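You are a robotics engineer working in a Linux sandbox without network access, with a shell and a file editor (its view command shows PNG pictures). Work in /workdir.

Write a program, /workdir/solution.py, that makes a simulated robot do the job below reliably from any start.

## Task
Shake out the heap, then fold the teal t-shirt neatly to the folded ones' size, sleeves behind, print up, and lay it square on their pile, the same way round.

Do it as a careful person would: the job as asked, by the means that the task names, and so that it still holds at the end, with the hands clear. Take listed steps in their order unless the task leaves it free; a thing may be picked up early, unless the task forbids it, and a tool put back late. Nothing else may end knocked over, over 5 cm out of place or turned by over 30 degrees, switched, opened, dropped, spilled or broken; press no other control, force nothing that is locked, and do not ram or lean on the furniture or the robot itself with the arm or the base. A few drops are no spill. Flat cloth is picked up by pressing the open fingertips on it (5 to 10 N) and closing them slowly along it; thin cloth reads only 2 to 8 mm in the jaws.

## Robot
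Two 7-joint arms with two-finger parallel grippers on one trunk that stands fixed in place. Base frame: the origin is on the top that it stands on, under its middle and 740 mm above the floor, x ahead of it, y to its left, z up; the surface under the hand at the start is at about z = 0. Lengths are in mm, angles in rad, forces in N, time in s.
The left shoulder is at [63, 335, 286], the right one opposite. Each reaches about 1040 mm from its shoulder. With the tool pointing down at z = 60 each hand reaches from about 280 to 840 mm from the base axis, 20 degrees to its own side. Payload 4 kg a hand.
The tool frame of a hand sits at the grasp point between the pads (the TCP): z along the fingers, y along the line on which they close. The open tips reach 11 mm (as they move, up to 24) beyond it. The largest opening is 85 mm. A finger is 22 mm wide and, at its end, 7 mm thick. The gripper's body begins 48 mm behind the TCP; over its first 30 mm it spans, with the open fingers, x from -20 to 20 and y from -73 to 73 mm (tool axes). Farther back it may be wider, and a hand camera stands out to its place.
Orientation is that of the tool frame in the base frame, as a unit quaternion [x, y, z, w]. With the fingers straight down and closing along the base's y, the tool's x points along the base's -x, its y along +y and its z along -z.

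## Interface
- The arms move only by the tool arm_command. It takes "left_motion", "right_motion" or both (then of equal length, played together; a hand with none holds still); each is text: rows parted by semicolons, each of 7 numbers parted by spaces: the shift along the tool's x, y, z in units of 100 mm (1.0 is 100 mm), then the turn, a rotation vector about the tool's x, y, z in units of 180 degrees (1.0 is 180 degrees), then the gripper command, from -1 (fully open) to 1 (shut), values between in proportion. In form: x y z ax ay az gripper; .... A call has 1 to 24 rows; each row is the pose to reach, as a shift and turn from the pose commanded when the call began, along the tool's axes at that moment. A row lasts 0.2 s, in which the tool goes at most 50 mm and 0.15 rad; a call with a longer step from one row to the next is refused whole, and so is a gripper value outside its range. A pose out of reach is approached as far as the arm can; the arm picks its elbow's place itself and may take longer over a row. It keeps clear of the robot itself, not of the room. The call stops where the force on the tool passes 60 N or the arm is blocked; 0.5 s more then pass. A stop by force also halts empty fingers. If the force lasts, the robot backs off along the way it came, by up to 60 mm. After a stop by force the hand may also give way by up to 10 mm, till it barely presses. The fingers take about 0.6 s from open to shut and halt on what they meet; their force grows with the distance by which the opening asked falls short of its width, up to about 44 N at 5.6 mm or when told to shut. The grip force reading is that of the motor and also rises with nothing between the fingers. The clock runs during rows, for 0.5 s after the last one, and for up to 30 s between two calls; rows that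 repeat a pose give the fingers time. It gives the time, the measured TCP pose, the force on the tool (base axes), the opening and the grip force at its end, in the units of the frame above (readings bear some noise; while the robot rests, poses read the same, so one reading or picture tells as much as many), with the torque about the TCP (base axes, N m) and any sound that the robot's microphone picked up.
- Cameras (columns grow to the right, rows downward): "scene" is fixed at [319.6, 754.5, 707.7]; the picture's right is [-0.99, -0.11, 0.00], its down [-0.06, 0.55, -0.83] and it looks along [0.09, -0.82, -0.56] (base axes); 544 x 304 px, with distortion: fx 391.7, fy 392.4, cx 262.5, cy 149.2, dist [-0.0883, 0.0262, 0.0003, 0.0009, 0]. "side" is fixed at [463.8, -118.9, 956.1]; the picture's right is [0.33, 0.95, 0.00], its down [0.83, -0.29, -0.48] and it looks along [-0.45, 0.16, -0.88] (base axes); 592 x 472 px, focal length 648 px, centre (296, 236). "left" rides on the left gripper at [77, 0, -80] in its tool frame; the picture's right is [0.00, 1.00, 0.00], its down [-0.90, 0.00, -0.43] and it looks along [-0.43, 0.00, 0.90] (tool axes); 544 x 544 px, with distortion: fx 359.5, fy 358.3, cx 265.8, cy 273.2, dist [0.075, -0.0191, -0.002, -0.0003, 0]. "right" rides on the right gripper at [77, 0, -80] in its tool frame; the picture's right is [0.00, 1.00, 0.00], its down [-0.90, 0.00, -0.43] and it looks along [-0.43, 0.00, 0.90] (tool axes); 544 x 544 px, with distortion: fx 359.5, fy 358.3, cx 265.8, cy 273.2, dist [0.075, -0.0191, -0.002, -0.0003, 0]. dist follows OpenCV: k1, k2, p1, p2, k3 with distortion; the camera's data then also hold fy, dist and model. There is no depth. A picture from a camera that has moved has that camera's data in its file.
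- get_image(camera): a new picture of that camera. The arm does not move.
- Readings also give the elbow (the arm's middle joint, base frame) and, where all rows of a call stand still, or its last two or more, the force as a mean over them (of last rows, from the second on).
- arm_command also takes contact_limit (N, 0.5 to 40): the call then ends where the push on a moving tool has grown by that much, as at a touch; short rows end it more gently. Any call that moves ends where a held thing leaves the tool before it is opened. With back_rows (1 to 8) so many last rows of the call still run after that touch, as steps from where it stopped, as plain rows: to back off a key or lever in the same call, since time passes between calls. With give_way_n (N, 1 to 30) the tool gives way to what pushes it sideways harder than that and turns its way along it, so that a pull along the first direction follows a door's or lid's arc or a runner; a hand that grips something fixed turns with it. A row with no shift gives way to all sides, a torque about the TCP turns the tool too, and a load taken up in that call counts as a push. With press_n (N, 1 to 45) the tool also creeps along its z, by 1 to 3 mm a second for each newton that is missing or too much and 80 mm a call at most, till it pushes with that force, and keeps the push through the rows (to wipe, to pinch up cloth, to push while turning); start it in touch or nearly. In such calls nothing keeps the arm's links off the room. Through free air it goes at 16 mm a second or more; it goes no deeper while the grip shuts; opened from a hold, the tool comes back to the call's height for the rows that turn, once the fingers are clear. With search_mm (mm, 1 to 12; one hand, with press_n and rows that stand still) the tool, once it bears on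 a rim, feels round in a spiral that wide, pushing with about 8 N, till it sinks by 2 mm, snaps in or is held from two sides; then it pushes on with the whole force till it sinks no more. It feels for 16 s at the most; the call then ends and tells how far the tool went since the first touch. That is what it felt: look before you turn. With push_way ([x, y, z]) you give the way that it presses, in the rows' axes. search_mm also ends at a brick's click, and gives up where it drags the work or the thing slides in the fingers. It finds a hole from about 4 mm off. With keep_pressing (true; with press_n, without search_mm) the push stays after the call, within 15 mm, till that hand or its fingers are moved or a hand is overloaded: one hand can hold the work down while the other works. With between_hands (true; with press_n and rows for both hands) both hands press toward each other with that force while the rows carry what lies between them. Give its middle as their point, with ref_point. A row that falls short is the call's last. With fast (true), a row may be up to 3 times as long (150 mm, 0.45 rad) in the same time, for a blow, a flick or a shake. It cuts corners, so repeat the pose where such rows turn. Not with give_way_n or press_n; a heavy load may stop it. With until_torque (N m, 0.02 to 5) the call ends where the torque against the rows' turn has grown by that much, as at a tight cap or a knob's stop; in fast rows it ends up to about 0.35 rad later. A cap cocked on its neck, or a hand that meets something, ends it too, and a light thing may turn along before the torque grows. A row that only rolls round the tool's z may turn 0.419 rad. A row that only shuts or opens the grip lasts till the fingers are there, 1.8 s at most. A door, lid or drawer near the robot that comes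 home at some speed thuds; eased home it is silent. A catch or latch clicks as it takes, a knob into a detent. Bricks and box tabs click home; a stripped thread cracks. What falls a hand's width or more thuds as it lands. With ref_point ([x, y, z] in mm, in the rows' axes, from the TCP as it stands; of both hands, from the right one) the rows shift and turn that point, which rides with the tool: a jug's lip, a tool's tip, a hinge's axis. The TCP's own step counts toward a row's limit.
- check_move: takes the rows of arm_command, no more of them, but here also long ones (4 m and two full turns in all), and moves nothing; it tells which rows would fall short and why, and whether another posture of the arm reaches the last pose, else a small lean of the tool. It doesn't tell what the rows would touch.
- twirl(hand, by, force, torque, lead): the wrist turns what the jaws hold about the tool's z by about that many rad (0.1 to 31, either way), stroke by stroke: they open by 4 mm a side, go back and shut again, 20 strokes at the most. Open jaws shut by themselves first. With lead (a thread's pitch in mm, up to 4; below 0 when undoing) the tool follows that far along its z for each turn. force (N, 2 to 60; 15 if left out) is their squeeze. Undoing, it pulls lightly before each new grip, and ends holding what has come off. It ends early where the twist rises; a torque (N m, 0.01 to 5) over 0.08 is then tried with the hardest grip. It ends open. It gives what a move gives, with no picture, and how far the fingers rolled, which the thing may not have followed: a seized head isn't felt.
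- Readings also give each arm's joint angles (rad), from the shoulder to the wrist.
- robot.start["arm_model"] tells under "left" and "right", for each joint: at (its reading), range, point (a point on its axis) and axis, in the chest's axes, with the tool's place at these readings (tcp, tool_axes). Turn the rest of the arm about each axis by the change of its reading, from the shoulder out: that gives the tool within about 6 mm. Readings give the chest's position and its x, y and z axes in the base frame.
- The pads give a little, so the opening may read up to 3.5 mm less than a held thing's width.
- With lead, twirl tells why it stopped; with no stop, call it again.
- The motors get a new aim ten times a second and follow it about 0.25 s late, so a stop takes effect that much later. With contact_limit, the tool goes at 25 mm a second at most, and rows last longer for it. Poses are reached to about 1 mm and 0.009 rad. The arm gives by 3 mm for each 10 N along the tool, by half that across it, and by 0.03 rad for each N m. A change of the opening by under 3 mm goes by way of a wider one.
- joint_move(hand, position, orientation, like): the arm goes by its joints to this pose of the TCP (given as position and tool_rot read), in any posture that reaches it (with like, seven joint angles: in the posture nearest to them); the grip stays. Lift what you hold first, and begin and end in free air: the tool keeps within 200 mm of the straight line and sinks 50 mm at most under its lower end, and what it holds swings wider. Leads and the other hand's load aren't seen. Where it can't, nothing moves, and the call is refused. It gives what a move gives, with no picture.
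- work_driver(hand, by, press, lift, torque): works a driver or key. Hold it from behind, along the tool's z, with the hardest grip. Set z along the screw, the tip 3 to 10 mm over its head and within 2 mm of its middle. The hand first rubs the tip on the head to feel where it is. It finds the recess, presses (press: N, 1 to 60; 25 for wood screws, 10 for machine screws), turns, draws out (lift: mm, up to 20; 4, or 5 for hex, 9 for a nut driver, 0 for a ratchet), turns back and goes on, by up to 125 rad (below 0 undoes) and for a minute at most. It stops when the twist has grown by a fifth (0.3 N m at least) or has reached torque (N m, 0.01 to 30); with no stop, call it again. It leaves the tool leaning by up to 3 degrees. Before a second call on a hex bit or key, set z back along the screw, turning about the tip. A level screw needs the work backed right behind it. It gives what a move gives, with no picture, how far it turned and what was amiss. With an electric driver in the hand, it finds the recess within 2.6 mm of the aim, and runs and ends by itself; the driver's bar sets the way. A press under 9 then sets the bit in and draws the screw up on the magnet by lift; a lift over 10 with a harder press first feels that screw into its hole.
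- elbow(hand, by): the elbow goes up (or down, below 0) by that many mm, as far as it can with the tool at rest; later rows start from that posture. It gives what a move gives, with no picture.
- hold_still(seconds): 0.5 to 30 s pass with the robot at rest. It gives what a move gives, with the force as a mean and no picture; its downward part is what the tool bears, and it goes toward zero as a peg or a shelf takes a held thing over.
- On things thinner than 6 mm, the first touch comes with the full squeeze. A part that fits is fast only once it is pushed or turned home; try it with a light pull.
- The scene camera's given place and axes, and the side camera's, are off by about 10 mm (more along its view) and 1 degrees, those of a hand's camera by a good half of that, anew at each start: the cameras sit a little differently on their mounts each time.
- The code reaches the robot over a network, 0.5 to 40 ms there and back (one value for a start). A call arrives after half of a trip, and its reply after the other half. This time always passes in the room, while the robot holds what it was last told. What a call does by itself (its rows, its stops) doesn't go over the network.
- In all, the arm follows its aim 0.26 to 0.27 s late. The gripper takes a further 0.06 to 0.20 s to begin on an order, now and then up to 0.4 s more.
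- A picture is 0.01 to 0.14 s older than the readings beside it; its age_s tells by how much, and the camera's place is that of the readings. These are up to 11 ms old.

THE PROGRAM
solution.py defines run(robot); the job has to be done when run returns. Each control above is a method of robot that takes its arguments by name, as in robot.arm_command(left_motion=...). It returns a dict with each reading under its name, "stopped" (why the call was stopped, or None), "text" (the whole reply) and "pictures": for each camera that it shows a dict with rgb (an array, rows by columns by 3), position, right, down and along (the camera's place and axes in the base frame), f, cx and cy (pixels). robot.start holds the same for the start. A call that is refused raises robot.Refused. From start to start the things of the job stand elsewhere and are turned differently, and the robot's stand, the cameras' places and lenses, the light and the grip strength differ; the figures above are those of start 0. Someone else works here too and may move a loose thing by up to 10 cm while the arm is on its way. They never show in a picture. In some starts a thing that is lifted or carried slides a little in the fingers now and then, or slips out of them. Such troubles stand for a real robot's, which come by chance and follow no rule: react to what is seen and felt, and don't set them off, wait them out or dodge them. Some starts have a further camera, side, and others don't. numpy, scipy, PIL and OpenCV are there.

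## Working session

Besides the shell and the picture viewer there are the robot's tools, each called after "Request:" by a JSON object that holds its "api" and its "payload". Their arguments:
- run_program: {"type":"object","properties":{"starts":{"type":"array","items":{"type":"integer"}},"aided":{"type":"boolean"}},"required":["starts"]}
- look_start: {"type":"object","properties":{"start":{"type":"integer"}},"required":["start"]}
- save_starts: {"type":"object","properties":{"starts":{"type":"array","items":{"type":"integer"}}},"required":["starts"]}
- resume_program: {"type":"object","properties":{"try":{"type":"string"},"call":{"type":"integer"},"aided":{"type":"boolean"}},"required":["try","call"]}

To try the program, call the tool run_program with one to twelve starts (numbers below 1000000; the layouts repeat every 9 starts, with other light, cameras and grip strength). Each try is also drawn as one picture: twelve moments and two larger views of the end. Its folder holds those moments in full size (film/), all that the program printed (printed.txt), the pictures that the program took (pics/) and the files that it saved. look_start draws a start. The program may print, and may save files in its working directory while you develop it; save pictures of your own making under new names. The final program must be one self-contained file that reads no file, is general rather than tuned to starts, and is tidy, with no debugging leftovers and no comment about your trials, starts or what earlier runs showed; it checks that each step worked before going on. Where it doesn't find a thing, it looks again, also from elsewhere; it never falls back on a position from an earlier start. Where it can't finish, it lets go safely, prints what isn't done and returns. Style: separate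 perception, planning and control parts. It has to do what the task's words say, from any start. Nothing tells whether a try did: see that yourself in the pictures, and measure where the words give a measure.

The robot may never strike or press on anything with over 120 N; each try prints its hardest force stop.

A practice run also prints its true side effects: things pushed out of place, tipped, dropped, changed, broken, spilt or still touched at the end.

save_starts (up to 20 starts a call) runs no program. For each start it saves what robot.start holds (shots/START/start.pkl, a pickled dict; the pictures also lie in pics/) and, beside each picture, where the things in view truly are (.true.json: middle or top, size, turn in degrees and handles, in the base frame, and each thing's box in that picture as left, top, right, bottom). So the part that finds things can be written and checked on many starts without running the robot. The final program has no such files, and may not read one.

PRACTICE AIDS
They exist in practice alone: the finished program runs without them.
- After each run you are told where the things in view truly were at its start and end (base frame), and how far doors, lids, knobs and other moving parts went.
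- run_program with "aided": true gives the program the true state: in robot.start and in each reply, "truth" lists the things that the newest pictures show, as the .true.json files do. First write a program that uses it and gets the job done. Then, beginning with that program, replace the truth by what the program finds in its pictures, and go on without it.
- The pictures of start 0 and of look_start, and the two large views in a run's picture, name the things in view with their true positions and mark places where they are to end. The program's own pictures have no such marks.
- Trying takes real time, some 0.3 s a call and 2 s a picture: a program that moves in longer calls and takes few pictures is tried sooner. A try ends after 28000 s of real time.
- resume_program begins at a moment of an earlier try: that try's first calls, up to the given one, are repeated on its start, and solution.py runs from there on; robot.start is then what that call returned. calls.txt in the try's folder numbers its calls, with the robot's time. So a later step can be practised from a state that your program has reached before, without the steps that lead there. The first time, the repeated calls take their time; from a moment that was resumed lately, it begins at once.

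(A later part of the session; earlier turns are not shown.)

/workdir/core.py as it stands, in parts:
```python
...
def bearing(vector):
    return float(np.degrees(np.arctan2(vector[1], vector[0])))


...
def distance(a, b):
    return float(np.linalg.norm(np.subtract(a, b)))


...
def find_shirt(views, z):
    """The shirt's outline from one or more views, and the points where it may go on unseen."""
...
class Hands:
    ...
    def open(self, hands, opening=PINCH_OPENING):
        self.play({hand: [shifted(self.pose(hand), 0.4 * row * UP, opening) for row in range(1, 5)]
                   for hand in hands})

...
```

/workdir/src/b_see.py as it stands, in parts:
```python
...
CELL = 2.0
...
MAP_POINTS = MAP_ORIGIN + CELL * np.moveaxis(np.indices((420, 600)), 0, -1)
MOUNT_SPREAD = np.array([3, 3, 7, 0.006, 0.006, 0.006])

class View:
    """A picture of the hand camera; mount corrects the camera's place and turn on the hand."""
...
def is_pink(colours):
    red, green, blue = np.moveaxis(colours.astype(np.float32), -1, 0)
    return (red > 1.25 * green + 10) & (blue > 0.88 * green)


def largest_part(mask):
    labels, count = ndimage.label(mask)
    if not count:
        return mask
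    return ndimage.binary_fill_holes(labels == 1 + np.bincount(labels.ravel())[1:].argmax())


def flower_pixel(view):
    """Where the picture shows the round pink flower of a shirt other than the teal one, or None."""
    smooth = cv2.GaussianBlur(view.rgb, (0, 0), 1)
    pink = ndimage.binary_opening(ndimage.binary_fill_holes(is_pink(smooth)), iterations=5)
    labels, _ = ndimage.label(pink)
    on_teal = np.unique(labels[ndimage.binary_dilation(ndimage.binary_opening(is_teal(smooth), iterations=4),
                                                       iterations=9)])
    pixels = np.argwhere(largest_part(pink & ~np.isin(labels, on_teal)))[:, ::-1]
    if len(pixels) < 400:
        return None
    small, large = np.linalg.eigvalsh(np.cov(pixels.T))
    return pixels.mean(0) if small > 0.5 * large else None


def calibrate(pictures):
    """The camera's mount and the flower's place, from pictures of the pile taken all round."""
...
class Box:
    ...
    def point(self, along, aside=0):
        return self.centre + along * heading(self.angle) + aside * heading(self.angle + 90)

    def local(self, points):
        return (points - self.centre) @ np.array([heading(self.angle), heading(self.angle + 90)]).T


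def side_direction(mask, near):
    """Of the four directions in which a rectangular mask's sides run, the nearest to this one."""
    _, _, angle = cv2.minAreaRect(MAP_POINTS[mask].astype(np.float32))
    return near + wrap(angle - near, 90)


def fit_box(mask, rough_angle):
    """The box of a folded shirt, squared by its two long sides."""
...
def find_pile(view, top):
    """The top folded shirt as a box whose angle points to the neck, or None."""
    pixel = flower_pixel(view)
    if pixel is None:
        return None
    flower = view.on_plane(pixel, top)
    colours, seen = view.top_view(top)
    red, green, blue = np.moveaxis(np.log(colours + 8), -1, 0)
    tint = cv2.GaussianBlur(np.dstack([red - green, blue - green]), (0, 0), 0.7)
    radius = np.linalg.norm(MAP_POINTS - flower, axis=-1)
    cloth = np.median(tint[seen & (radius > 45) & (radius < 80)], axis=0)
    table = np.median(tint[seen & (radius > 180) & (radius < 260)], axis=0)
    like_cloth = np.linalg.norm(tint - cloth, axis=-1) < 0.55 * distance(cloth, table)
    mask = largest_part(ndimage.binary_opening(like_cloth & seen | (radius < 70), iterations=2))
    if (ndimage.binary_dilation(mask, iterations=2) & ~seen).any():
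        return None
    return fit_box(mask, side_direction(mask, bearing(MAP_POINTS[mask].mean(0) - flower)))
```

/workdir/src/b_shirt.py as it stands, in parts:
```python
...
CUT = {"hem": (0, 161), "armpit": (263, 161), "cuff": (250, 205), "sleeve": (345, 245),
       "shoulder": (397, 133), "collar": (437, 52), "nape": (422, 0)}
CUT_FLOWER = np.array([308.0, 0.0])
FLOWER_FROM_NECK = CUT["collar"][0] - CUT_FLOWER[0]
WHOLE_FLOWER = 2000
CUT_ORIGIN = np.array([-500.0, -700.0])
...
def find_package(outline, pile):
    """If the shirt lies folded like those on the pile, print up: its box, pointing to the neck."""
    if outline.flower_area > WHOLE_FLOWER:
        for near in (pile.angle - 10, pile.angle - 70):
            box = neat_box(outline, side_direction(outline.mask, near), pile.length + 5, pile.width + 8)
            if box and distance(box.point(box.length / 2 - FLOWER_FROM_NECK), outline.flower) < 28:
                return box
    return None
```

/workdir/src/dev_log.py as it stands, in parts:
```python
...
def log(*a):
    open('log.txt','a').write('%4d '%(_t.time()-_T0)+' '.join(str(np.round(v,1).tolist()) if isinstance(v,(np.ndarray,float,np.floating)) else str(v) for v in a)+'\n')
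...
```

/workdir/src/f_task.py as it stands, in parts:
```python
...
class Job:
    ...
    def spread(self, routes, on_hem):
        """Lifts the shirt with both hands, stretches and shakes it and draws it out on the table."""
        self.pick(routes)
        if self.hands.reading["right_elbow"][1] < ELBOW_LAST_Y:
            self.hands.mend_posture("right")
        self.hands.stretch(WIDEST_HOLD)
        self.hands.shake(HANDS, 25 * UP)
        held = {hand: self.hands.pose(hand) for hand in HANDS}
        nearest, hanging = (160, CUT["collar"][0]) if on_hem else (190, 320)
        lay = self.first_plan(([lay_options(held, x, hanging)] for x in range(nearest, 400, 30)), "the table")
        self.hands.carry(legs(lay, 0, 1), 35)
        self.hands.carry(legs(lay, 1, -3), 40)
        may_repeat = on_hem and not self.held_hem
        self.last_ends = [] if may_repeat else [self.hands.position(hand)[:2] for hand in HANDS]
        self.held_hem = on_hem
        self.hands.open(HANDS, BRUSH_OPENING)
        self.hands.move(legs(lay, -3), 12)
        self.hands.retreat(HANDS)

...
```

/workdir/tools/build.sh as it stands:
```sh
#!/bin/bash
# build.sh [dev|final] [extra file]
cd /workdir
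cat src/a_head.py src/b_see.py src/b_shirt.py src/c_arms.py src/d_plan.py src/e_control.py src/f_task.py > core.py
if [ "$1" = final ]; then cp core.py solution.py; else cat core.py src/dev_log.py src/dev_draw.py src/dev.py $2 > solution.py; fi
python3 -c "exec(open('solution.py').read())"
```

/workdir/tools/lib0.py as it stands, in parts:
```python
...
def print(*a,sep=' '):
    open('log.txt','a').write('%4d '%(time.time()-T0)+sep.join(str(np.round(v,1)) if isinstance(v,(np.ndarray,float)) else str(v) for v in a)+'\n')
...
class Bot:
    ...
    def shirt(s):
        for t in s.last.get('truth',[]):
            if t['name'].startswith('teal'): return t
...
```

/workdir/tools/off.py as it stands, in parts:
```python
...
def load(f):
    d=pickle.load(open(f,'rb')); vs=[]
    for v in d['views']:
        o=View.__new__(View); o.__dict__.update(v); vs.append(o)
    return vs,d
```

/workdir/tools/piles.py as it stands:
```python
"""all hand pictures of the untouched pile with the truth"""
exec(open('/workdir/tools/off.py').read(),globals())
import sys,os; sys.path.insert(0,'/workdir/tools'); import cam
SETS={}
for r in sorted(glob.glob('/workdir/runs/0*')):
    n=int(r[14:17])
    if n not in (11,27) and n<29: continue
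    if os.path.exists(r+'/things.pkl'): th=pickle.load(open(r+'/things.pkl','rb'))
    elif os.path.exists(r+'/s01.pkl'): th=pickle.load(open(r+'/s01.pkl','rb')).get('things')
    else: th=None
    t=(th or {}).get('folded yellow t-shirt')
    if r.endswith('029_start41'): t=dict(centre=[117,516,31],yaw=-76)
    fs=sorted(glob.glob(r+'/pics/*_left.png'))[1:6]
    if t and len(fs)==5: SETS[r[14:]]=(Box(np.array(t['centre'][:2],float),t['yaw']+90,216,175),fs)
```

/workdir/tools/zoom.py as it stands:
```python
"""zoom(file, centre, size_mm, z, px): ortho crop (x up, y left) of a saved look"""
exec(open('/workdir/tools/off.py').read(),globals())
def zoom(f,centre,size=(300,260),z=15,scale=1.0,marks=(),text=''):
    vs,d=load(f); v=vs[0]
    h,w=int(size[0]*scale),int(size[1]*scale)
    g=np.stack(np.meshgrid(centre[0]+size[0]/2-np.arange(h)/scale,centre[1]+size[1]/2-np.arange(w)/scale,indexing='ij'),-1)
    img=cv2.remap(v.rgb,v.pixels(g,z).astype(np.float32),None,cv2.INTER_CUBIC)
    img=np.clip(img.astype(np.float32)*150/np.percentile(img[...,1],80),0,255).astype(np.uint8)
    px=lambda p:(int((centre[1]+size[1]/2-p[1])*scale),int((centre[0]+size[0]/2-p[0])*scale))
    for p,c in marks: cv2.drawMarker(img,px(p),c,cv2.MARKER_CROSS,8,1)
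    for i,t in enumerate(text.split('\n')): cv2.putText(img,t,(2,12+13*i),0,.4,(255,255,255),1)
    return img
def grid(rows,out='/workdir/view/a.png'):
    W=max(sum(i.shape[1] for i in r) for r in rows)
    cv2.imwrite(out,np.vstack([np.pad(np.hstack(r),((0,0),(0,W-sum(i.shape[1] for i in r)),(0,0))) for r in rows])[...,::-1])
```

View /workdir/view/a.png

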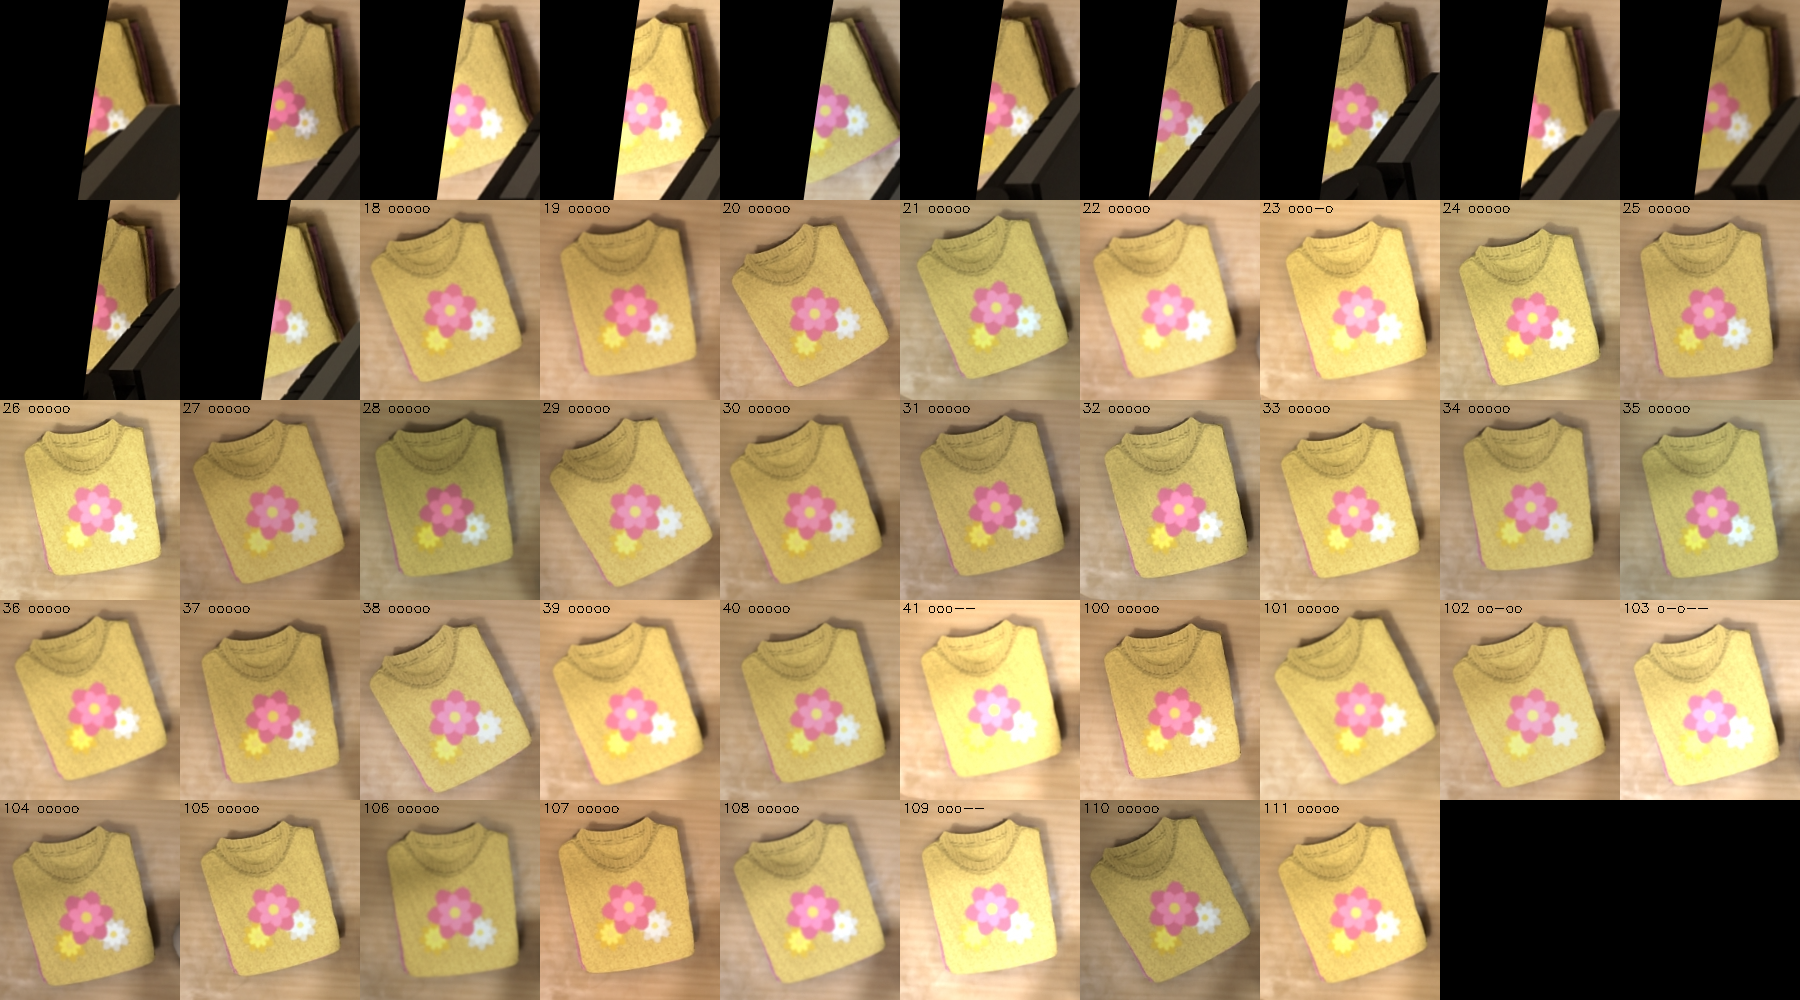

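```bash
cd /workdir && python3 - <<'E'
p='src/b_see.py'; s=open(p).read()
s=s.replace("return (red > 1.25 * green + 10) & (blue > 0.88 * green)","return (red + blue > 2.16 * green + 14) & (blue > 0.88 * green) & (red > 1.1 * green)")
s=s.replace("pink = ndimage.binary_opening(ndimage.binary_fill_holes(is_pink(smooth)), iterations=5)","petals = ndimage.binary_closing(is_pink(smooth), iterations=3)\n    pink = ndimage.binary_opening(ndimage.binary_fill_holes(petals), iterations=5)")
open(p,'w').write(s)
E
tools/build.sh dev; cat > /tmp/p3.py <<'E'
exec(open('/workdir/tools/piles.py').read())
for k,(b,fs) in SETS.items():
    if k<'027': continue
    res=[]
    for gain in (1,1.15,0.6):
        P=[cam.load(f) for f in fs]
        for p in P: p['rgb']=np.clip(p['rgb']*float(gain),0,255).astype(np.uint8)
        c=calibrate(P[:4]); s=''.join('-' if flower_pixel(View(p)) is None else 'o' for p in P)
        pile=c and find_pile(View(P[4],c[0]),c[1][2])
        res.append(s+(' z%.0f (%+.0f %+.0f) %+.1f %.0fx%.0f'%(c[1][2],*b.local(pile.centre),pile.angle-b.angle,pile.length,pile.width) if pile else ' NONE'))
    print(k[9:],' | '.join(res))
E
python3 /tmp/p3.py
```

```text
18 ooooo z31 (-4 -2) +1.1 217x176 | ooooo z32 (-4 -2) +1.1 217x176 | ooooo z32 (-4 -2) +1.1 217x176
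19 ooooo z33 (-0 +1) +1.5 217x176 | ooooo z33 (-0 +1) +1.4 217x175 | ooooo z33 (-1 +1) +1.4 217x176
20 ooooo z33 (-3 -0) +1.7 214x175 | ooooo z33 (-3 -0) +1.7 214x175 | ooooo z33 (-3 -0) +1.8 214x175
21 ooooo z34 (-4 -1) +2.0 216x175 | ooooo z34 (-4 -1) +1.9 216x176 | ooooo z34 (-3 -1) +2.0 216x176
22 ooooo z33 (-3 +0) +2.4 215x175 | ooooo z34 (-18 -8) -59.1 221x171 | ooooo z33 (-3 +0) +2.6 215x175
23 ooooo z33 (-5 -2) +1.8 213x174 | ooo-o z32 (-17 -11) -43.7 235x161 | ooooo z33 (-4 -2) +1.8 213x174
24 ooooo z34 (-4 -0) +1.5 215x175 | ooooo z34 (-4 -0) +1.3 214x175 | ooooo z35 (-4 -0) +1.6 214x174
25 ooooo z33 (-3 -0) +2.3 217x176 | ooooo z32 (-3 -1) +2.1 218x176 | ooooo z32 (-3 -0) +2.3 218x176
26 ooooo z33 (-2 -1) +1.8 217x177 | ooooo z33 (-3 -1) +1.6 215x177 | ooooo z33 (-2 -1) +1.6 217x177
27 ooooo z35 (-3 +3) +0.8 215x175 | ooooo z35 (-2 +3) +0.9 215x175 | ooooo z35 (-3 +3) +0.9 215x175
28 ooooo z36 (-3 -0) +1.0 217x175 | ooooo z36 (-2 -0) +1.0 217x175 | ooooo z37 (-3 -1) +1.0 216x175
29 ooooo z37 (-6 +1) +1.7 217x177 | ooooo z37 (-6 +1) +1.8 217x177 | ooooo z37 (-6 +1) +1.7 216x177
30 ooooo z25 (-1 -4) +1.7 217x176 | ooooo z26 (-1 -4) +1.7 217x176 | ooooo z26 (-2 -4) +1.9 216x176
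31 ooooo z30 (-3 -2) +2.4 218x177 | ooooo z31 (-3 -2) +2.4 218x177 | ooooo z31 (-3 -2) +2.7 218x177
32 ooooo z33 (-2 -0) +2.2 217x176 | ooooo z33 (-2 +0) +2.0 217x176 | ooooo z34 (-3 -0) +2.7 217x176
33 ooooo z32 (-2 -1) +1.4 213x173 | ooooo z32 (-2 -1) +1.0 212x173 | ooooo z32 (-2 -1) +1.3 213x173
34 ooooo z30 (-1 -0) +2.7 216x175 | ooooo z30 (-1 -0) +2.7 216x175 | ooooo z31 (-1 -0) +2.6 216x175
35 ooooo z32 (-4 -1) +1.7 216x176 | ooooo z32 (-4 -1) +1.8 216x176 | ooooo z32 (-4 -1) +1.7 216x176
36 ooooo z30 (-3 -1) +1.3 218x177 | ooooo z30 (-3 -1) +1.3 217x177 | ooooo z30 (-3 -1) +1.2 218x177
37 ooooo z36 (-3 -0) +1.5 216x176 | ooooo z36 (-3 -0) +1.5 216x176 | ooooo z36 (-3 -0) +1.5 216x176
38 ooooo z35 (-4 +1) +1.7 215x175 | ooooo z35 (-4 +1) +1.7 215x175 | ooooo z35 (-4 +1) +1.7 214x175
39 ooooo z36 (-4 -0) +1.3 216x176 | ooooo z38 (-5 +0) +1.0 213x175 | ooooo z36 (-4 -0) +1.4 216x175
40 ooooo z34 (-3 +0) +2.4 216x176 | ooooo z34 (-3 +0) +2.5 216x176 | ooooo z35 (-3 +0) +2.4 216x176
41 ooooo z30 (-3 -2) +0.7 214x176 | ooo-- NONE | ooooo z31 (-3 -2) +0.7 214x176
100 ooooo z31 (-1 -1) +1.7 215x175 | ooooo z31 (+0 -1) +1.6 212x175 | ooooo z31 (-1 -1) +1.6 214x174
101 ooooo z34 (-4 -1) +1.9 216x176 | ooooo z34 (-5 -0) +2.0 214x175 | ooooo z34 (-4 -1) +2.0 215x176
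102 ooooo z38 (-5 -1) +1.5 216x176 | ooooo z41 (-6 -1) +1.2 215x175 | ooooo z40 (-5 -1) +1.5 215x175
103 ooooo z35 (-5 -0) +2.1 217x178 | ooooo z36 (-32 -8) -78.8 194x154 | ooooo z36 (-5 -0) +2.3 217x177
104 ooooo z33 (-4 -0) +2.5 219x178 | ooooo z33 (-4 -0) +2.4 219x178 | ooooo z33 (-4 -0) +2.7 219x177
105 ooooo z30 (-3 -1) +1.7 214x174 | ooooo z30 (-3 -1) +1.7 214x174 | ooooo z30 (-3 -1) +1.8 214x174
106 ooooo z33 (-1 -0) +2.0 216x176 | ooooo z33 (-2 -0) +2.1 216x176 | ooooo z33 (-1 -0) +1.9 215x175
107 ooooo z33 (-4 -1) +1.1 214x175 | ooooo z34 (-4 -1) +0.9 214x175 | ooooo z34 (-4 -1) +1.0 214x175
108 ooooo z34 (-4 +0) +1.0 217x176 | ooooo z34 (-4 +0) +0.5 217x176 | ooooo z34 (-4 +0) +0.7 217x176
109 ooooo z33 (-2 -1) +1.4 215x175 | ooo-o z34 (-22 -7) -81.5 189x149 | ooooo z33 (-2 -1) +1.4 214x175
110 ooooo z32 (-3 +1) +1.7 215x175 | ooooo z33 (-3 +0) +1.6 215x175 | ooooo z32 (-3 +1) +1.7 215x175
111 ooooo z32 (-2 -1) +1.4 215x175 | ooooo z33 (-3 -0) +1.0 213x174 | ooooo z32 (-2 -1) +1.5 215x175
```

```bash
cd /workdir && python3 - <<'E'
p='src/b_see.py'; s=open(p).read()
a=s.index("    like_cloth = np.linalg.norm")
s=s[:a]+'''    near_cloth = np.linalg.norm(tint - cloth, axis=-1) < 0.55 * distance(cloth, table)
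    past_cloth = (tint - table) @ (cloth - table) > 0.5 * distance(cloth, table) ** 2
    for like_cloth in (near_cloth, near_cloth | past_cloth):
        mask = largest_part(ndimage.binary_opening(like_cloth & seen | (radius < 70), iterations=2))
        if not (ndimage.binary_dilation(mask, iterations=2) & ~seen).any():
            box = fit_box(mask, side_direction(mask, bearing(MAP_POINTS[mask].mean(0) - flower)))
            if mask.sum() * CELL ** 2 > 0.9 * box.length * box.width and distance(box.flower(), flower) < 12:
                return box
    return None

'''
s=s.replace('''    def local(self, points):''','''    def flower(self):
        """Where the flower belongs if this is a folded shirt."""
        return self.point(self.length / 2 - FLOWER_FROM_NECK)

    def local(self, points):''')
s=s.replace("MOUNT_SPREAD =","FLOWER_FROM_NECK = 129\nMOUNT_SPREAD =")
open(p,'w').write(s)
p='src/b_shirt.py'; s=open(p).read()
s=s.replace('''CUT_FLOWER = np.array([308.0, 0.0])
FLOWER_FROM_NECK = CUT["collar"][0] - CUT_FLOWER[0]
''','''CUT_LENGTH = CUT["collar"][0]
CUT_FLOWER = np.array([CUT_LENGTH - FLOWER_FROM_NECK, 0])
''').replace("distance(box.point(box.length / 2 - FLOWER_FROM_NECK), outline.flower)","distance(box.flower(), outline.flower)")
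open(p,'w').write(s)
p='src/f_task.py'; s=open(p).read()
s=s.replace('CUT["collar"][0]','CUT_LENGTH'); open(p,'w').write(s)
E
tools/build.sh dev; sed -i "s/%.0fx%.0f'%(c\[1\]\[2\],/%.0fx%.0f f%.0f'%(c[1][2],/; s/pile.length,pile.width) if pile/pile.length,pile.width,distance(pile.flower(),c[1][:2])) if pile/; s/(1,1.15,0.6)/(1,1.08,1.15)/" /tmp/p3.py; python3 /tmp/p3.py
```

```text
18 ooooo z31 (-4 -2) +1.1 217x176 f5 | ooooo z31 (-4 -2) +1.1 217x176 f5 | ooooo z32 (-4 -2) +1.1 217x176 f5
19 ooooo z33 (-0 +1) +1.5 217x176 f3 | ooooo z33 (-1 +1) +1.4 217x176 f3 | ooooo z33 (-0 +1) +1.4 217x175 f3
20 ooooo z33 (-3 -0) +1.7 214x175 f6 | ooooo z33 (-3 -0) +1.7 214x175 f6 | ooooo z33 (-3 -0) +1.7 214x175 f5
21 ooooo z34 (-4 -1) +2.0 216x175 f6 | ooooo z34 (-4 -1) +1.9 216x176 f6 | ooooo z34 (-4 -1) +1.9 216x176 f6
22 ooooo z33 (-3 +0) +2.4 215x175 f5 | ooooo z33 (-3 -0) +2.1 214x175 f6 | ooooo z34 (-4 +0) +2.4 213x175 f7
23 ooooo z33 (-5 -2) +1.8 213x174 f9 | ooooo z33 (-5 -3) +2.5 212x174 f10 | ooo-o z32 (-5 -3) +2.4 215x176 f9
24 ooooo z34 (-4 -0) +1.5 215x175 f6 | ooooo z34 (-4 -0) +1.5 215x175 f6 | ooooo z34 (-4 -0) +1.3 214x175 f7
25 ooooo z33 (-3 -0) +2.3 217x176 f5 | ooooo z33 (-3 -1) +2.2 217x176 f5 | ooooo z32 (-3 -1) +2.1 218x176 f4
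26 ooooo z33 (-2 -1) +1.8 217x177 f4 | ooooo z33 (-3 -1) +1.7 216x177 f4 | ooooo z33 (-3 -1) +1.6 215x177 f5
27 ooooo z35 (-3 +3) +0.8 215x175 f5 | ooooo z35 (-2 +3) +0.9 215x175 f5 | ooooo z35 (-2 +3) +0.9 215x175 f5
28 ooooo z36 (-3 -0) +1.0 217x175 f4 | ooooo z36 (-2 -0) +1.0 217x175 f4 | ooooo z36 (-2 -0) +1.0 217x175 f4
29 ooooo z37 (-6 +1) +1.7 217x177 f5 | ooooo z37 (-6 +1) +1.8 217x177 f5 | ooooo z37 (-6 +1) +1.8 217x177 f5
30 ooooo z25 (-1 -4) +1.7 217x176 f5 | ooooo z25 (-1 -4) +1.7 217x176 f5 | ooooo z26 (-1 -4) +1.7 217x176 f5
31 ooooo z30 (-3 -2) +2.4 218x177 f4 | ooooo z30 (-3 -2) +2.4 218x177 f4 | ooooo z31 (-3 -2) +2.4 218x177 f4
32 ooooo z33 (-2 -0) +2.2 217x176 f5 | ooooo z33 (-2 +0) +2.2 217x176 f5 | ooooo z33 (-2 +0) +2.0 217x176 f5
33 ooooo z32 (-2 -1) +1.4 213x173 f7 | ooooo z32 (-2 -1) +1.2 212x173 f7 | ooooo z32 (-2 -1) +1.0 212x173 f8
34 ooooo z30 (-1 -0) +2.7 216x175 f4 | ooooo z30 (-1 -0) +2.7 216x175 f4 | ooooo z30 (-1 -0) +2.7 216x175 f4
35 ooooo z32 (-4 -1) +1.7 216x176 f5 | ooooo z32 (-4 -1) +1.8 216x176 f5 | ooooo z32 (-4 -1) +1.8 216x176 f5
36 ooooo z30 (-3 -1) +1.3 218x177 f4 | ooooo z30 (-3 -1) +1.2 218x177 f4 | ooooo z30 (-3 -1) +1.3 217x177 f5
37 ooooo z36 (-3 -0) +1.5 216x176 f4 | ooooo z36 (-3 -0) +1.5 217x176 f4 | ooooo z36 (-3 -0) +1.5 216x176 f4
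38 ooooo z35 (-4 +1) +1.7 215x175 f6 | ooooo z35 (-4 +1) +1.7 215x175 f5 | ooooo z35 (-4 +1) +1.7 215x175 f6
39 ooooo z36 (-4 -0) +1.3 216x176 f6 | ooooo z36 (-4 +0) +1.2 215x176 f7 | ooooo z38 (-5 +0) +1.0 213x175 f8
40 ooooo z34 (-3 +0) +2.4 216x176 f5 | ooooo z34 (-3 +0) +2.5 216x176 f5 | ooooo z34 (-3 +0) +2.5 216x176 f5
41 ooooo z30 (-3 -2) +0.7 214x176 f6 | ooooo z31 (-2 -2) +1.7 216x177 f6 | ooo-- NONE
100 ooooo z31 (-1 -1) +1.7 215x175 f4 | ooooo z31 (-1 -1) +1.7 214x175 f4 | ooooo z31 (+0 -1) +1.6 212x175 f4
101 ooooo z34 (-4 -1) +1.9 216x176 f5 | ooooo z34 (-4 -0) +2.0 215x176 f5 | ooooo z34 (-5 -0) +2.0 214x175 f7
102 ooooo z38 (-5 -1) +1.5 216x176 f6 | ooooo z40 (-5 -1) +1.4 216x176 f7 | ooooo z41 (-6 -1) +1.2 215x175 f7
103 ooooo z35 (-5 -0) +2.1 217x178 f5 | ooooo z36 (-5 -0) +2.6 217x177 f5 | ooooo z36 (-4 -1) +2.7 217x177 f5
104 ooooo z33 (-4 -0) +2.5 219x178 f4 | ooooo z33 (-4 -0) +2.5 219x178 f4 | ooooo z33 (-4 -0) +2.4 219x178 f4
105 ooooo z30 (-3 -1) +1.7 214x174 f5 | ooooo z30 (-3 -1) +1.7 214x174 f5 | ooooo z30 (-3 -1) +1.7 214x174 f5
106 ooooo z33 (-1 -0) +2.0 216x176 f5 | ooooo z33 (-1 -0) +2.1 216x176 f5 | ooooo z33 (-2 -0) +2.1 216x176 f5
107 ooooo z33 (-4 -1) +1.1 214x175 f6 | ooooo z33 (-3 -1) +1.0 215x175 f6 | ooooo z34 (-4 -1) +0.9 214x175 f7
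108 ooooo z34 (-4 +0) +1.0 217x176 f4 | ooooo z34 (-4 +0) +0.7 217x176 f5 | ooooo z34 (-4 +0) +0.5 217x176 f5
109 ooooo z33 (-2 -1) +1.4 215x175 f6 | ooo-o z34 (-2 -0) +1.5 212x173 f8 | ooo-o z34 (-2 -0) +1.5 212x173 f8
110 ooooo z32 (-3 +1) +1.7 215x175 f6 | ooooo z32 (-3 +0) +1.6 215x175 f6 | ooooo z33 (-3 +0) +1.6 215x175 f6
111 ooooo z32 (-2 -1) +1.4 215x175 f6 | ooooo z32 (-2 -1) +1.3 214x175 f7 | ooooo z33 (-3 -0) +1.0 213x174 f8
```

```bash
cd /workdir && sed -i 's/distance(box.flower(), flower) < 12/distance(box.flower(), flower) < 18/' src/b_see.py && tools/build.sh dev && cat > /tmp/h1.py <<'E'
exec(open('/workdir/tools/zoom.py').read())
ims=[]
for r in sorted(glob.glob('/workdir/runs/029*')):
    fs=sorted(glob.glob(r+'/s*.pkl')); D=[pickle.load(open(f,'rb')) for f in fs]
    L=open(r+'/log.txt').read().split('\n')
    for i,d in enumerate(D):
        if d['z']==15:
            a,b=D[i-1]['truth'],d['truth']; k=[n for n,l in enumerate(L) if ' LOOK %d '%(i+1) in l][0]
            op=[l for l in L[:k] if ' open' in l][-1]; pi=[l for l in L[:k] if ' pinch' in l][-1]
            o,_=find_shirt(load(fs[i])[0],15); o0,_=find_shirt(load(fs[i-1])[0],7)
            hx=lambda t:np.round(np.mean(np.array(t['own_corners'])[:2,0]))
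            print(r[-2:],'strip x',o0.points[:,0].min(),o0.points[:,0].max(),'hem',hx(a),'neck',a['neck'][0],'-> hem',hx(b),'neck',b['neck'][0],'x',o.points[:,0].min(),o.points[:,0].max())
            print('    ',pi[5:]); print('    ',op[5:])
def z(k,c=(420,120),s=(500,520),sc=.62):
    f='/workdir/runs/029_start'+k+'.pkl'; d=pickle.load(open(f,'rb')); t=d['truth']
    return zoom(f,c,s,d['z'],sc,[(q,(255,0,0)) for q in t['own_corners'][:2]]+[(q,(0,0,255)) for q in t['own_corners'][2:]],k)
grid([[z(k) for k in ('30/s10','30/s11','32/s07','32/s08','32/s09','37/s11')],[z(k) for k in ('39/s07','39/s11','39/s12','39/s13','34/s08','33/s07')],[z(k) for k in ('30/s07','31/s08','37/s05','32/s06','34/s05','36/s05')]])
E
python3 /tmp/h1.py
```

```text
31 strip x 204.0 644.0 hem 614.0 neck 221.0 -> hem 424.0 neck 494.0 x 266.0 504.0
      pinch 8s ('l', [236, 220, 28, -95, -2, -18], 2.3, 29.8) ('r', [232, 104, 29, -276, -2, -18], 2.7, 30.2)
       open ('l', [496, 202, 45, -96, 24, -3], 2.3) ('r', [478, 87, 46, -275, 24, -2], 2.7)
32 strip x 188.0 634.0 hem 615.0 neck 208.0 -> hem 434.0 neck 465.0 x 254.0 486.0
      pinch 8s ('l', [223, 219, 29, -98, -3, -17], 1.6, 36.8) ('r', [211, 96, 30, -279, -4, -26], 2.0, 36.8)
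       open ('l', [495, 180, 46, -99, 24, -4], 1.6) ('r', [467, 62, 50, -278, 30, -4], 2.0)
33 strip x 194.0 622.0 hem 618.0 neck 204.0 -> hem 443.0 neck 498.0 x 268.0 506.0
      pinch 9s ('l', [226, 158, 29, -90, 0, -10], 2.6, 37.6) ('r', [232, 41, 29, -270, 0, -18], 5.5, 4.9)
       open ('l', [480, 164, 47, -89, 24, 0], 2.6) ('r', [475, 38, 48, -269, 24, -15], 2.7)
34 strip x 190.0 624.0 hem 614.0 neck 196.0 -> hem 438.0 neck 505.0 x 266.0 514.0
      pinch 9s ('l', [219, 182, 29, -89, 0, -10], 1.8, 40.8) ('r', [215, 60, 30, -270, 0, -18], 3.8, 16.7)
       open ('l', [477, 186, 49, -90, 24, 0], 1.8) ('r', [486, 61, 46, -270, 24, -15], 3.1)
35 strip x 186.0 622.0 hem 608.0 neck 197.0 -> hem 436.0 neck 486.0 x 270.0 496.0
      pinch 9s ('l', [237, 194, 30, -95, -1, -9], 6.8, 5.4) ('r', [212, 73, 30, -274, -1, -18], 6.0, 4.8)
       open ('l', [474, 181, 50, -94, 24, -2], 3.2) ('r', [481, 50, 48, -275, 29, -17], 2.5)
36 strip x 184.0 622.0 hem 608.0 neck 194.0 -> hem 439.0 neck 471.0 x 264.0 488.0
      pinch 9s ('l', [254, 200, 29, -98, -2, -10], 6.8, 4.5) ('r', [204, 80, 28, -279, -2, -10], 6.5, 2.8)
       open ('l', [471, 171, 48, -98, 30, -4], 3.6) ('r', [483, 37, 44, -278, 28, -19], 2.7)
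38 strip x 202.0 636.0 hem 618.0 neck 215.0 -> hem 442.0 neck 479.0 x 270.0 496.0
      pinch 4s ('l', [233, 167, 30, -88, 0, -10], 2.0, 38.6) ('r', [237, 52, 28, -268, 1, -18], 2.3, 38.5)
       open ('l', [474, 177, 49, -89, 24, 0], 2.0) ('r', [477, 54, 46, -268, 24, -14], 2.2)
39 strip x 196.0 636.0 hem 612.0 neck 206.0 -> hem 413.0 neck 500.0 x 254.0 498.0
      pinch 9s ('l', [222, 184, 27, -268, 0, -10], 1.8, 43.3) ('r', [230, 55, 29, -268, 1, -18], 3.1, 44.0)
       open ('l', [477, 199, 48, -268, 30, 16], 1.8) ('r', [475, 64, 47, -268, 24, 1], 2.8)
40 strip x 192.0 638.0 hem 626.0 neck 204.0 -> hem 446.0 neck 487.0 x 258.0 494.0
      pinch 8s ('l', [228, 184, 29, -271, 0, -10], 6.0, 6.3) ('r', [221, 58, 30, -271, -1, -19], 5.9, 4.5)
       open ('l', [472, 181, 48, -271, 24, -1], 2.6) ('r', [473, 50, 47, -271, 24, -16], 2.4)
```

View /workdir/view/a.png

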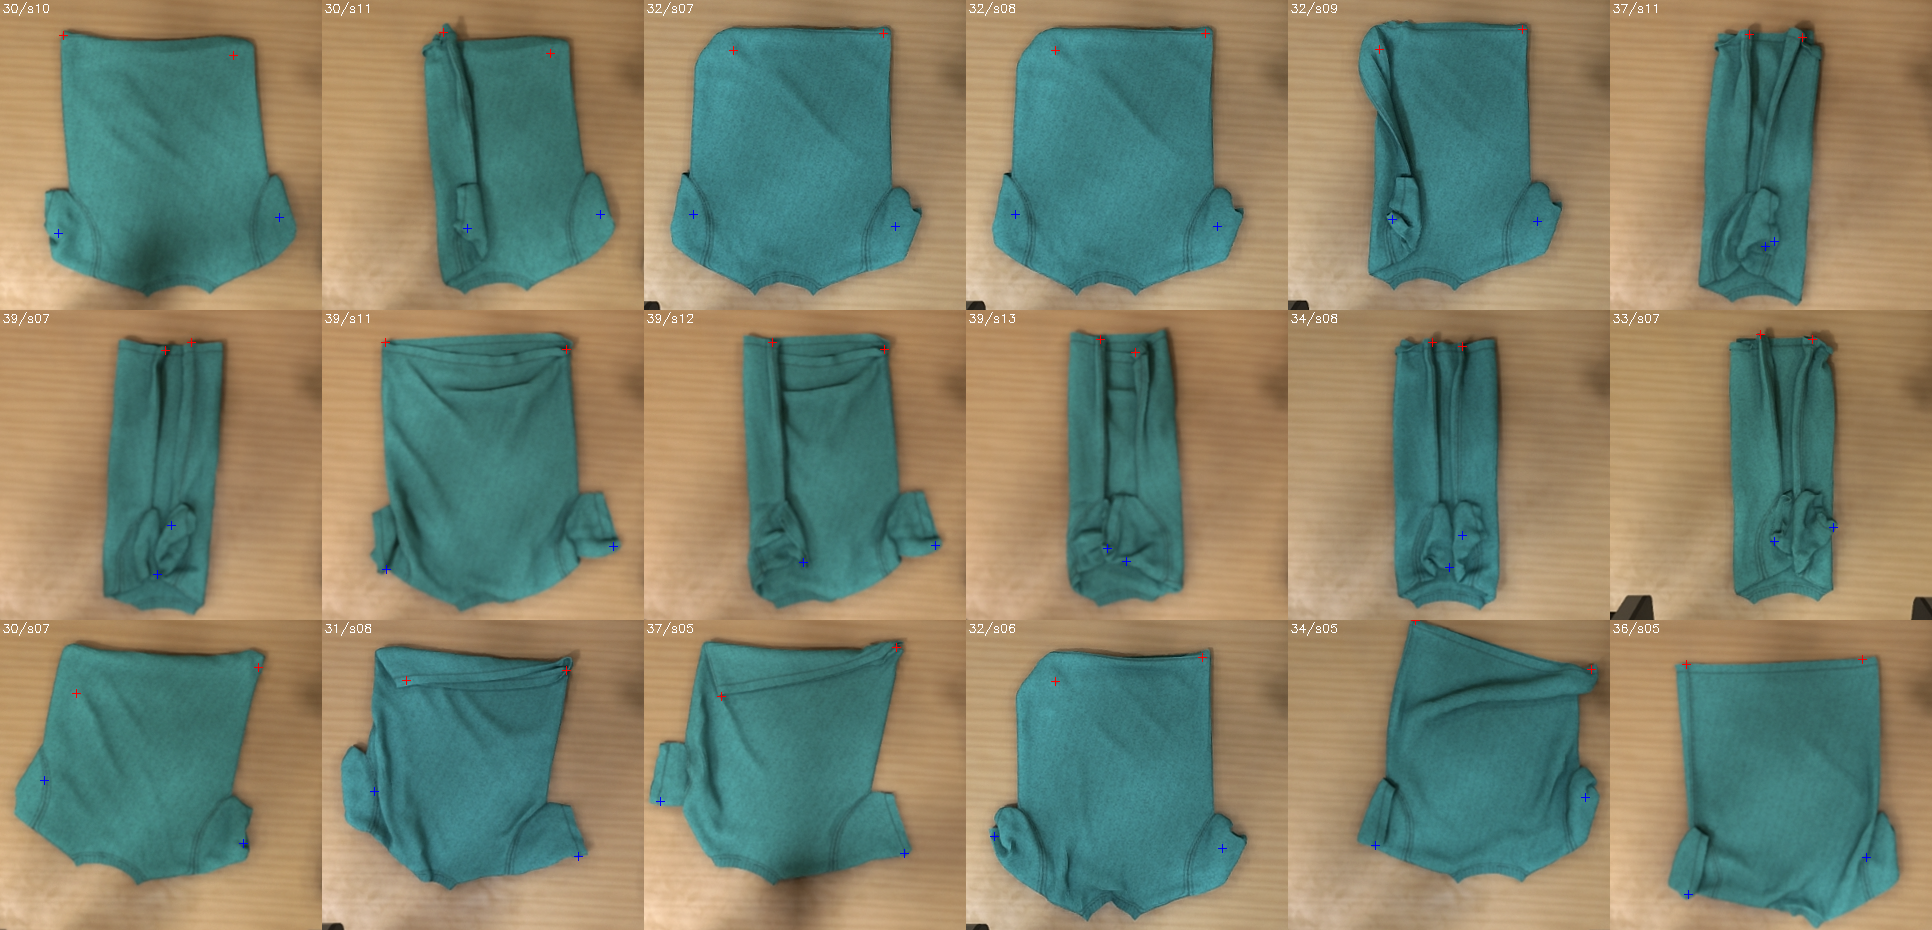

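```bash
cd /workdir && cat tools/res.py; cat exp/half1.py; awk '$2>240 && $2<320' runs/029_start33/calls.txt | tr '\n' ';'; grep "LOOK\|pinch" runs/029_start33/log.txt | sed -n '14,22p' | cut -c1-150
```

```text
"""res.py exp.py RUN:CALL[:variant] ... : dev solution.py that resumes with the job state of the RUN whose call has this clock; exp.py defines exp(job,robot,variant)"""
import sys,pickle,re,glob,subprocess,numpy as np
exp=sys.argv[1]
st=pickle.load(open('/workdir/shots/0/start.pkl','rb'))
states=[]
for a in sys.argv[2:]:
    run,call,var=(a+':0').split(':')[:3]
    d=pickle.load(open(sorted(glob.glob(f'/workdir/runs/{run}/s*.pkl'))[0],'rb'))
    if 'mount' in d: mount=d['mount']
    else: mount=np.array(eval(re.search(r'mount (\[.*?\])',open(f'/workdir/runs/{run}/log.txt').read()).group(1)))/[1,1,1,57,57,57]
    t=[float(l.split()[1]) for l in open(f'/workdir/runs/{run}/calls.txt') if l.split()[0]==call][0]
    p=d['pile']; states.append((t,list(map(float,mount)),list(map(float,p['centre'])),[float(p[k]) for k in ('angle','length','width')],var))
print([(s[0],s[-1]) for s in states])
code=f'''
_MODEL={st["arm_model"]!r}
{open(exp).read()}
def _run(robot):
    robot.start['arm_model']=_MODEL; robot.start.setdefault('chest position',[0,0,285.6])
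    t,mount,centre,box,var=min({states!r},key=lambda s:abs(s[0]-robot.start['clock']))
    job=Job(robot); job.mount=np.array(mount); job.pile_top=33
    job.pile=Box(np.array(centre),*box); log('RESUME',t,var)
    for h in HANDS:
        if job.hands.width(h)<20: job.hands.aim[h][6]=0
    try: exp(job,robot,var)
    except Trouble as t: log('TROUBLE',t)
'''
open('/tmp/res_extra.py','w').write(code)
subprocess.run(['/workdir/tools/build.sh','dev','/tmp/res_extra.py'])
def half(job,inset,spread,draws,exit_mode):
    H=job.hands
    _D['frame']=None
    o=job.look(6); strip=fit_box(o.mask,180)
    grips=end_grips(o,strip,1,spread,inset,6)
    spots={h:strip.local(g.point) for h,g in grips.items()}
    log('spots',*[v-[strip.length/2,0] for v in spots.values()])
    ends={h:strip.point(strip.length-al-2*job.pile.length-FOLD_ROLL,a) for h,(al,a) in spots.items()}
    routes=job.first_plan(([fold_options(grips,ends,dict.fromkeys(HANDS,110),16,d)] for d in draws),'x')
    end=2+np.count_nonzero(routes['left'][2:,6]==0)
    job.pick(legs(routes,0,end))
    H.open(routes,24)
    f=np.r_[heading(strip.angle+180),0]
    H.move({h:[shifted(H.pose(h),45*f-4*UP),shifted(H.pose(h),60*f+40*UP,30)] for h in HANDS},12)
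    o=job.look(20); find_package(o,job.pile); return o
def exp(job,robot,var):
    half(job,13,124,(70,40,10),0)
119 240.6 s arm_command;120 242.0 s arm_command;121 242.1 s check_move;122 244.5 s arm_command;123 244.5 s get_image;124 245.6 s check_move;125 248.7 s arm_command;126 251.8 s arm_command;127 260.5 s arm_command;128 265.4 s arm_command;129 267.1 s arm_command;130 268.8 s arm_command;131 268.9 s check_move;132 271.7 s arm_command;133 271.7 s get_image;134 271.8 s check_move;135 274.3 s arm_command;136 276.2 s joint_move;137 276.2 s get_image;138 278.5 s check_move;139 281.6 s arm_command;140 283.9 s arm_command;141 293.6 s arm_command;142 299.1 s arm_command;143 304.5 s arm_command;144 305.6 s arm_command;145 307.4 s arm_command;146 310.3 s arm_command;147 310.3 s check_move;148 311.2 s arm_command;149 312.9 s arm_command;150 315.0 s arm_command;151 315.1 s check_move;152 318.1 s arm_command;153 318.1 s get_image;1647  pinch 8s ('l', [223, 155, 28, -90, 0, -10], 0.0, 30.2) ('r', [225, 40, 29, -269, 0, -18], 2.0, 38.0)
1696 TROUBLE a pinch caught no cloth
1701 LOOK 8 t244 cov 0.45  fl 0 v 1 top 38.0
1806  pinch 9s ('l', [226, 158, 29, -90, 0, -10], 2.6, 37.6) ('r', [232, 41, 29, -270, 0, -18], 5.5, 4.9)
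1885 LOOK 9 t276 cov 0.24  fl 3596 v 1 top 42.0
2020  pinch 10s ('l', [286, 163, 32, -89, 0, 10], 5.2, 4.6) ('r', [290, 33, 32, -88, 0, -10], 6.2, 4.6)
2312 LOOK 10 t318 cov 0.22  fl 3460 v 1 top 79.0
2327 LOOK 11 t330 cov 0.26  fl 4192 v 3 top 79.0
2330 LOOK 12 t332 cov 0.22  fl 3484 v 1 top 79.0
```

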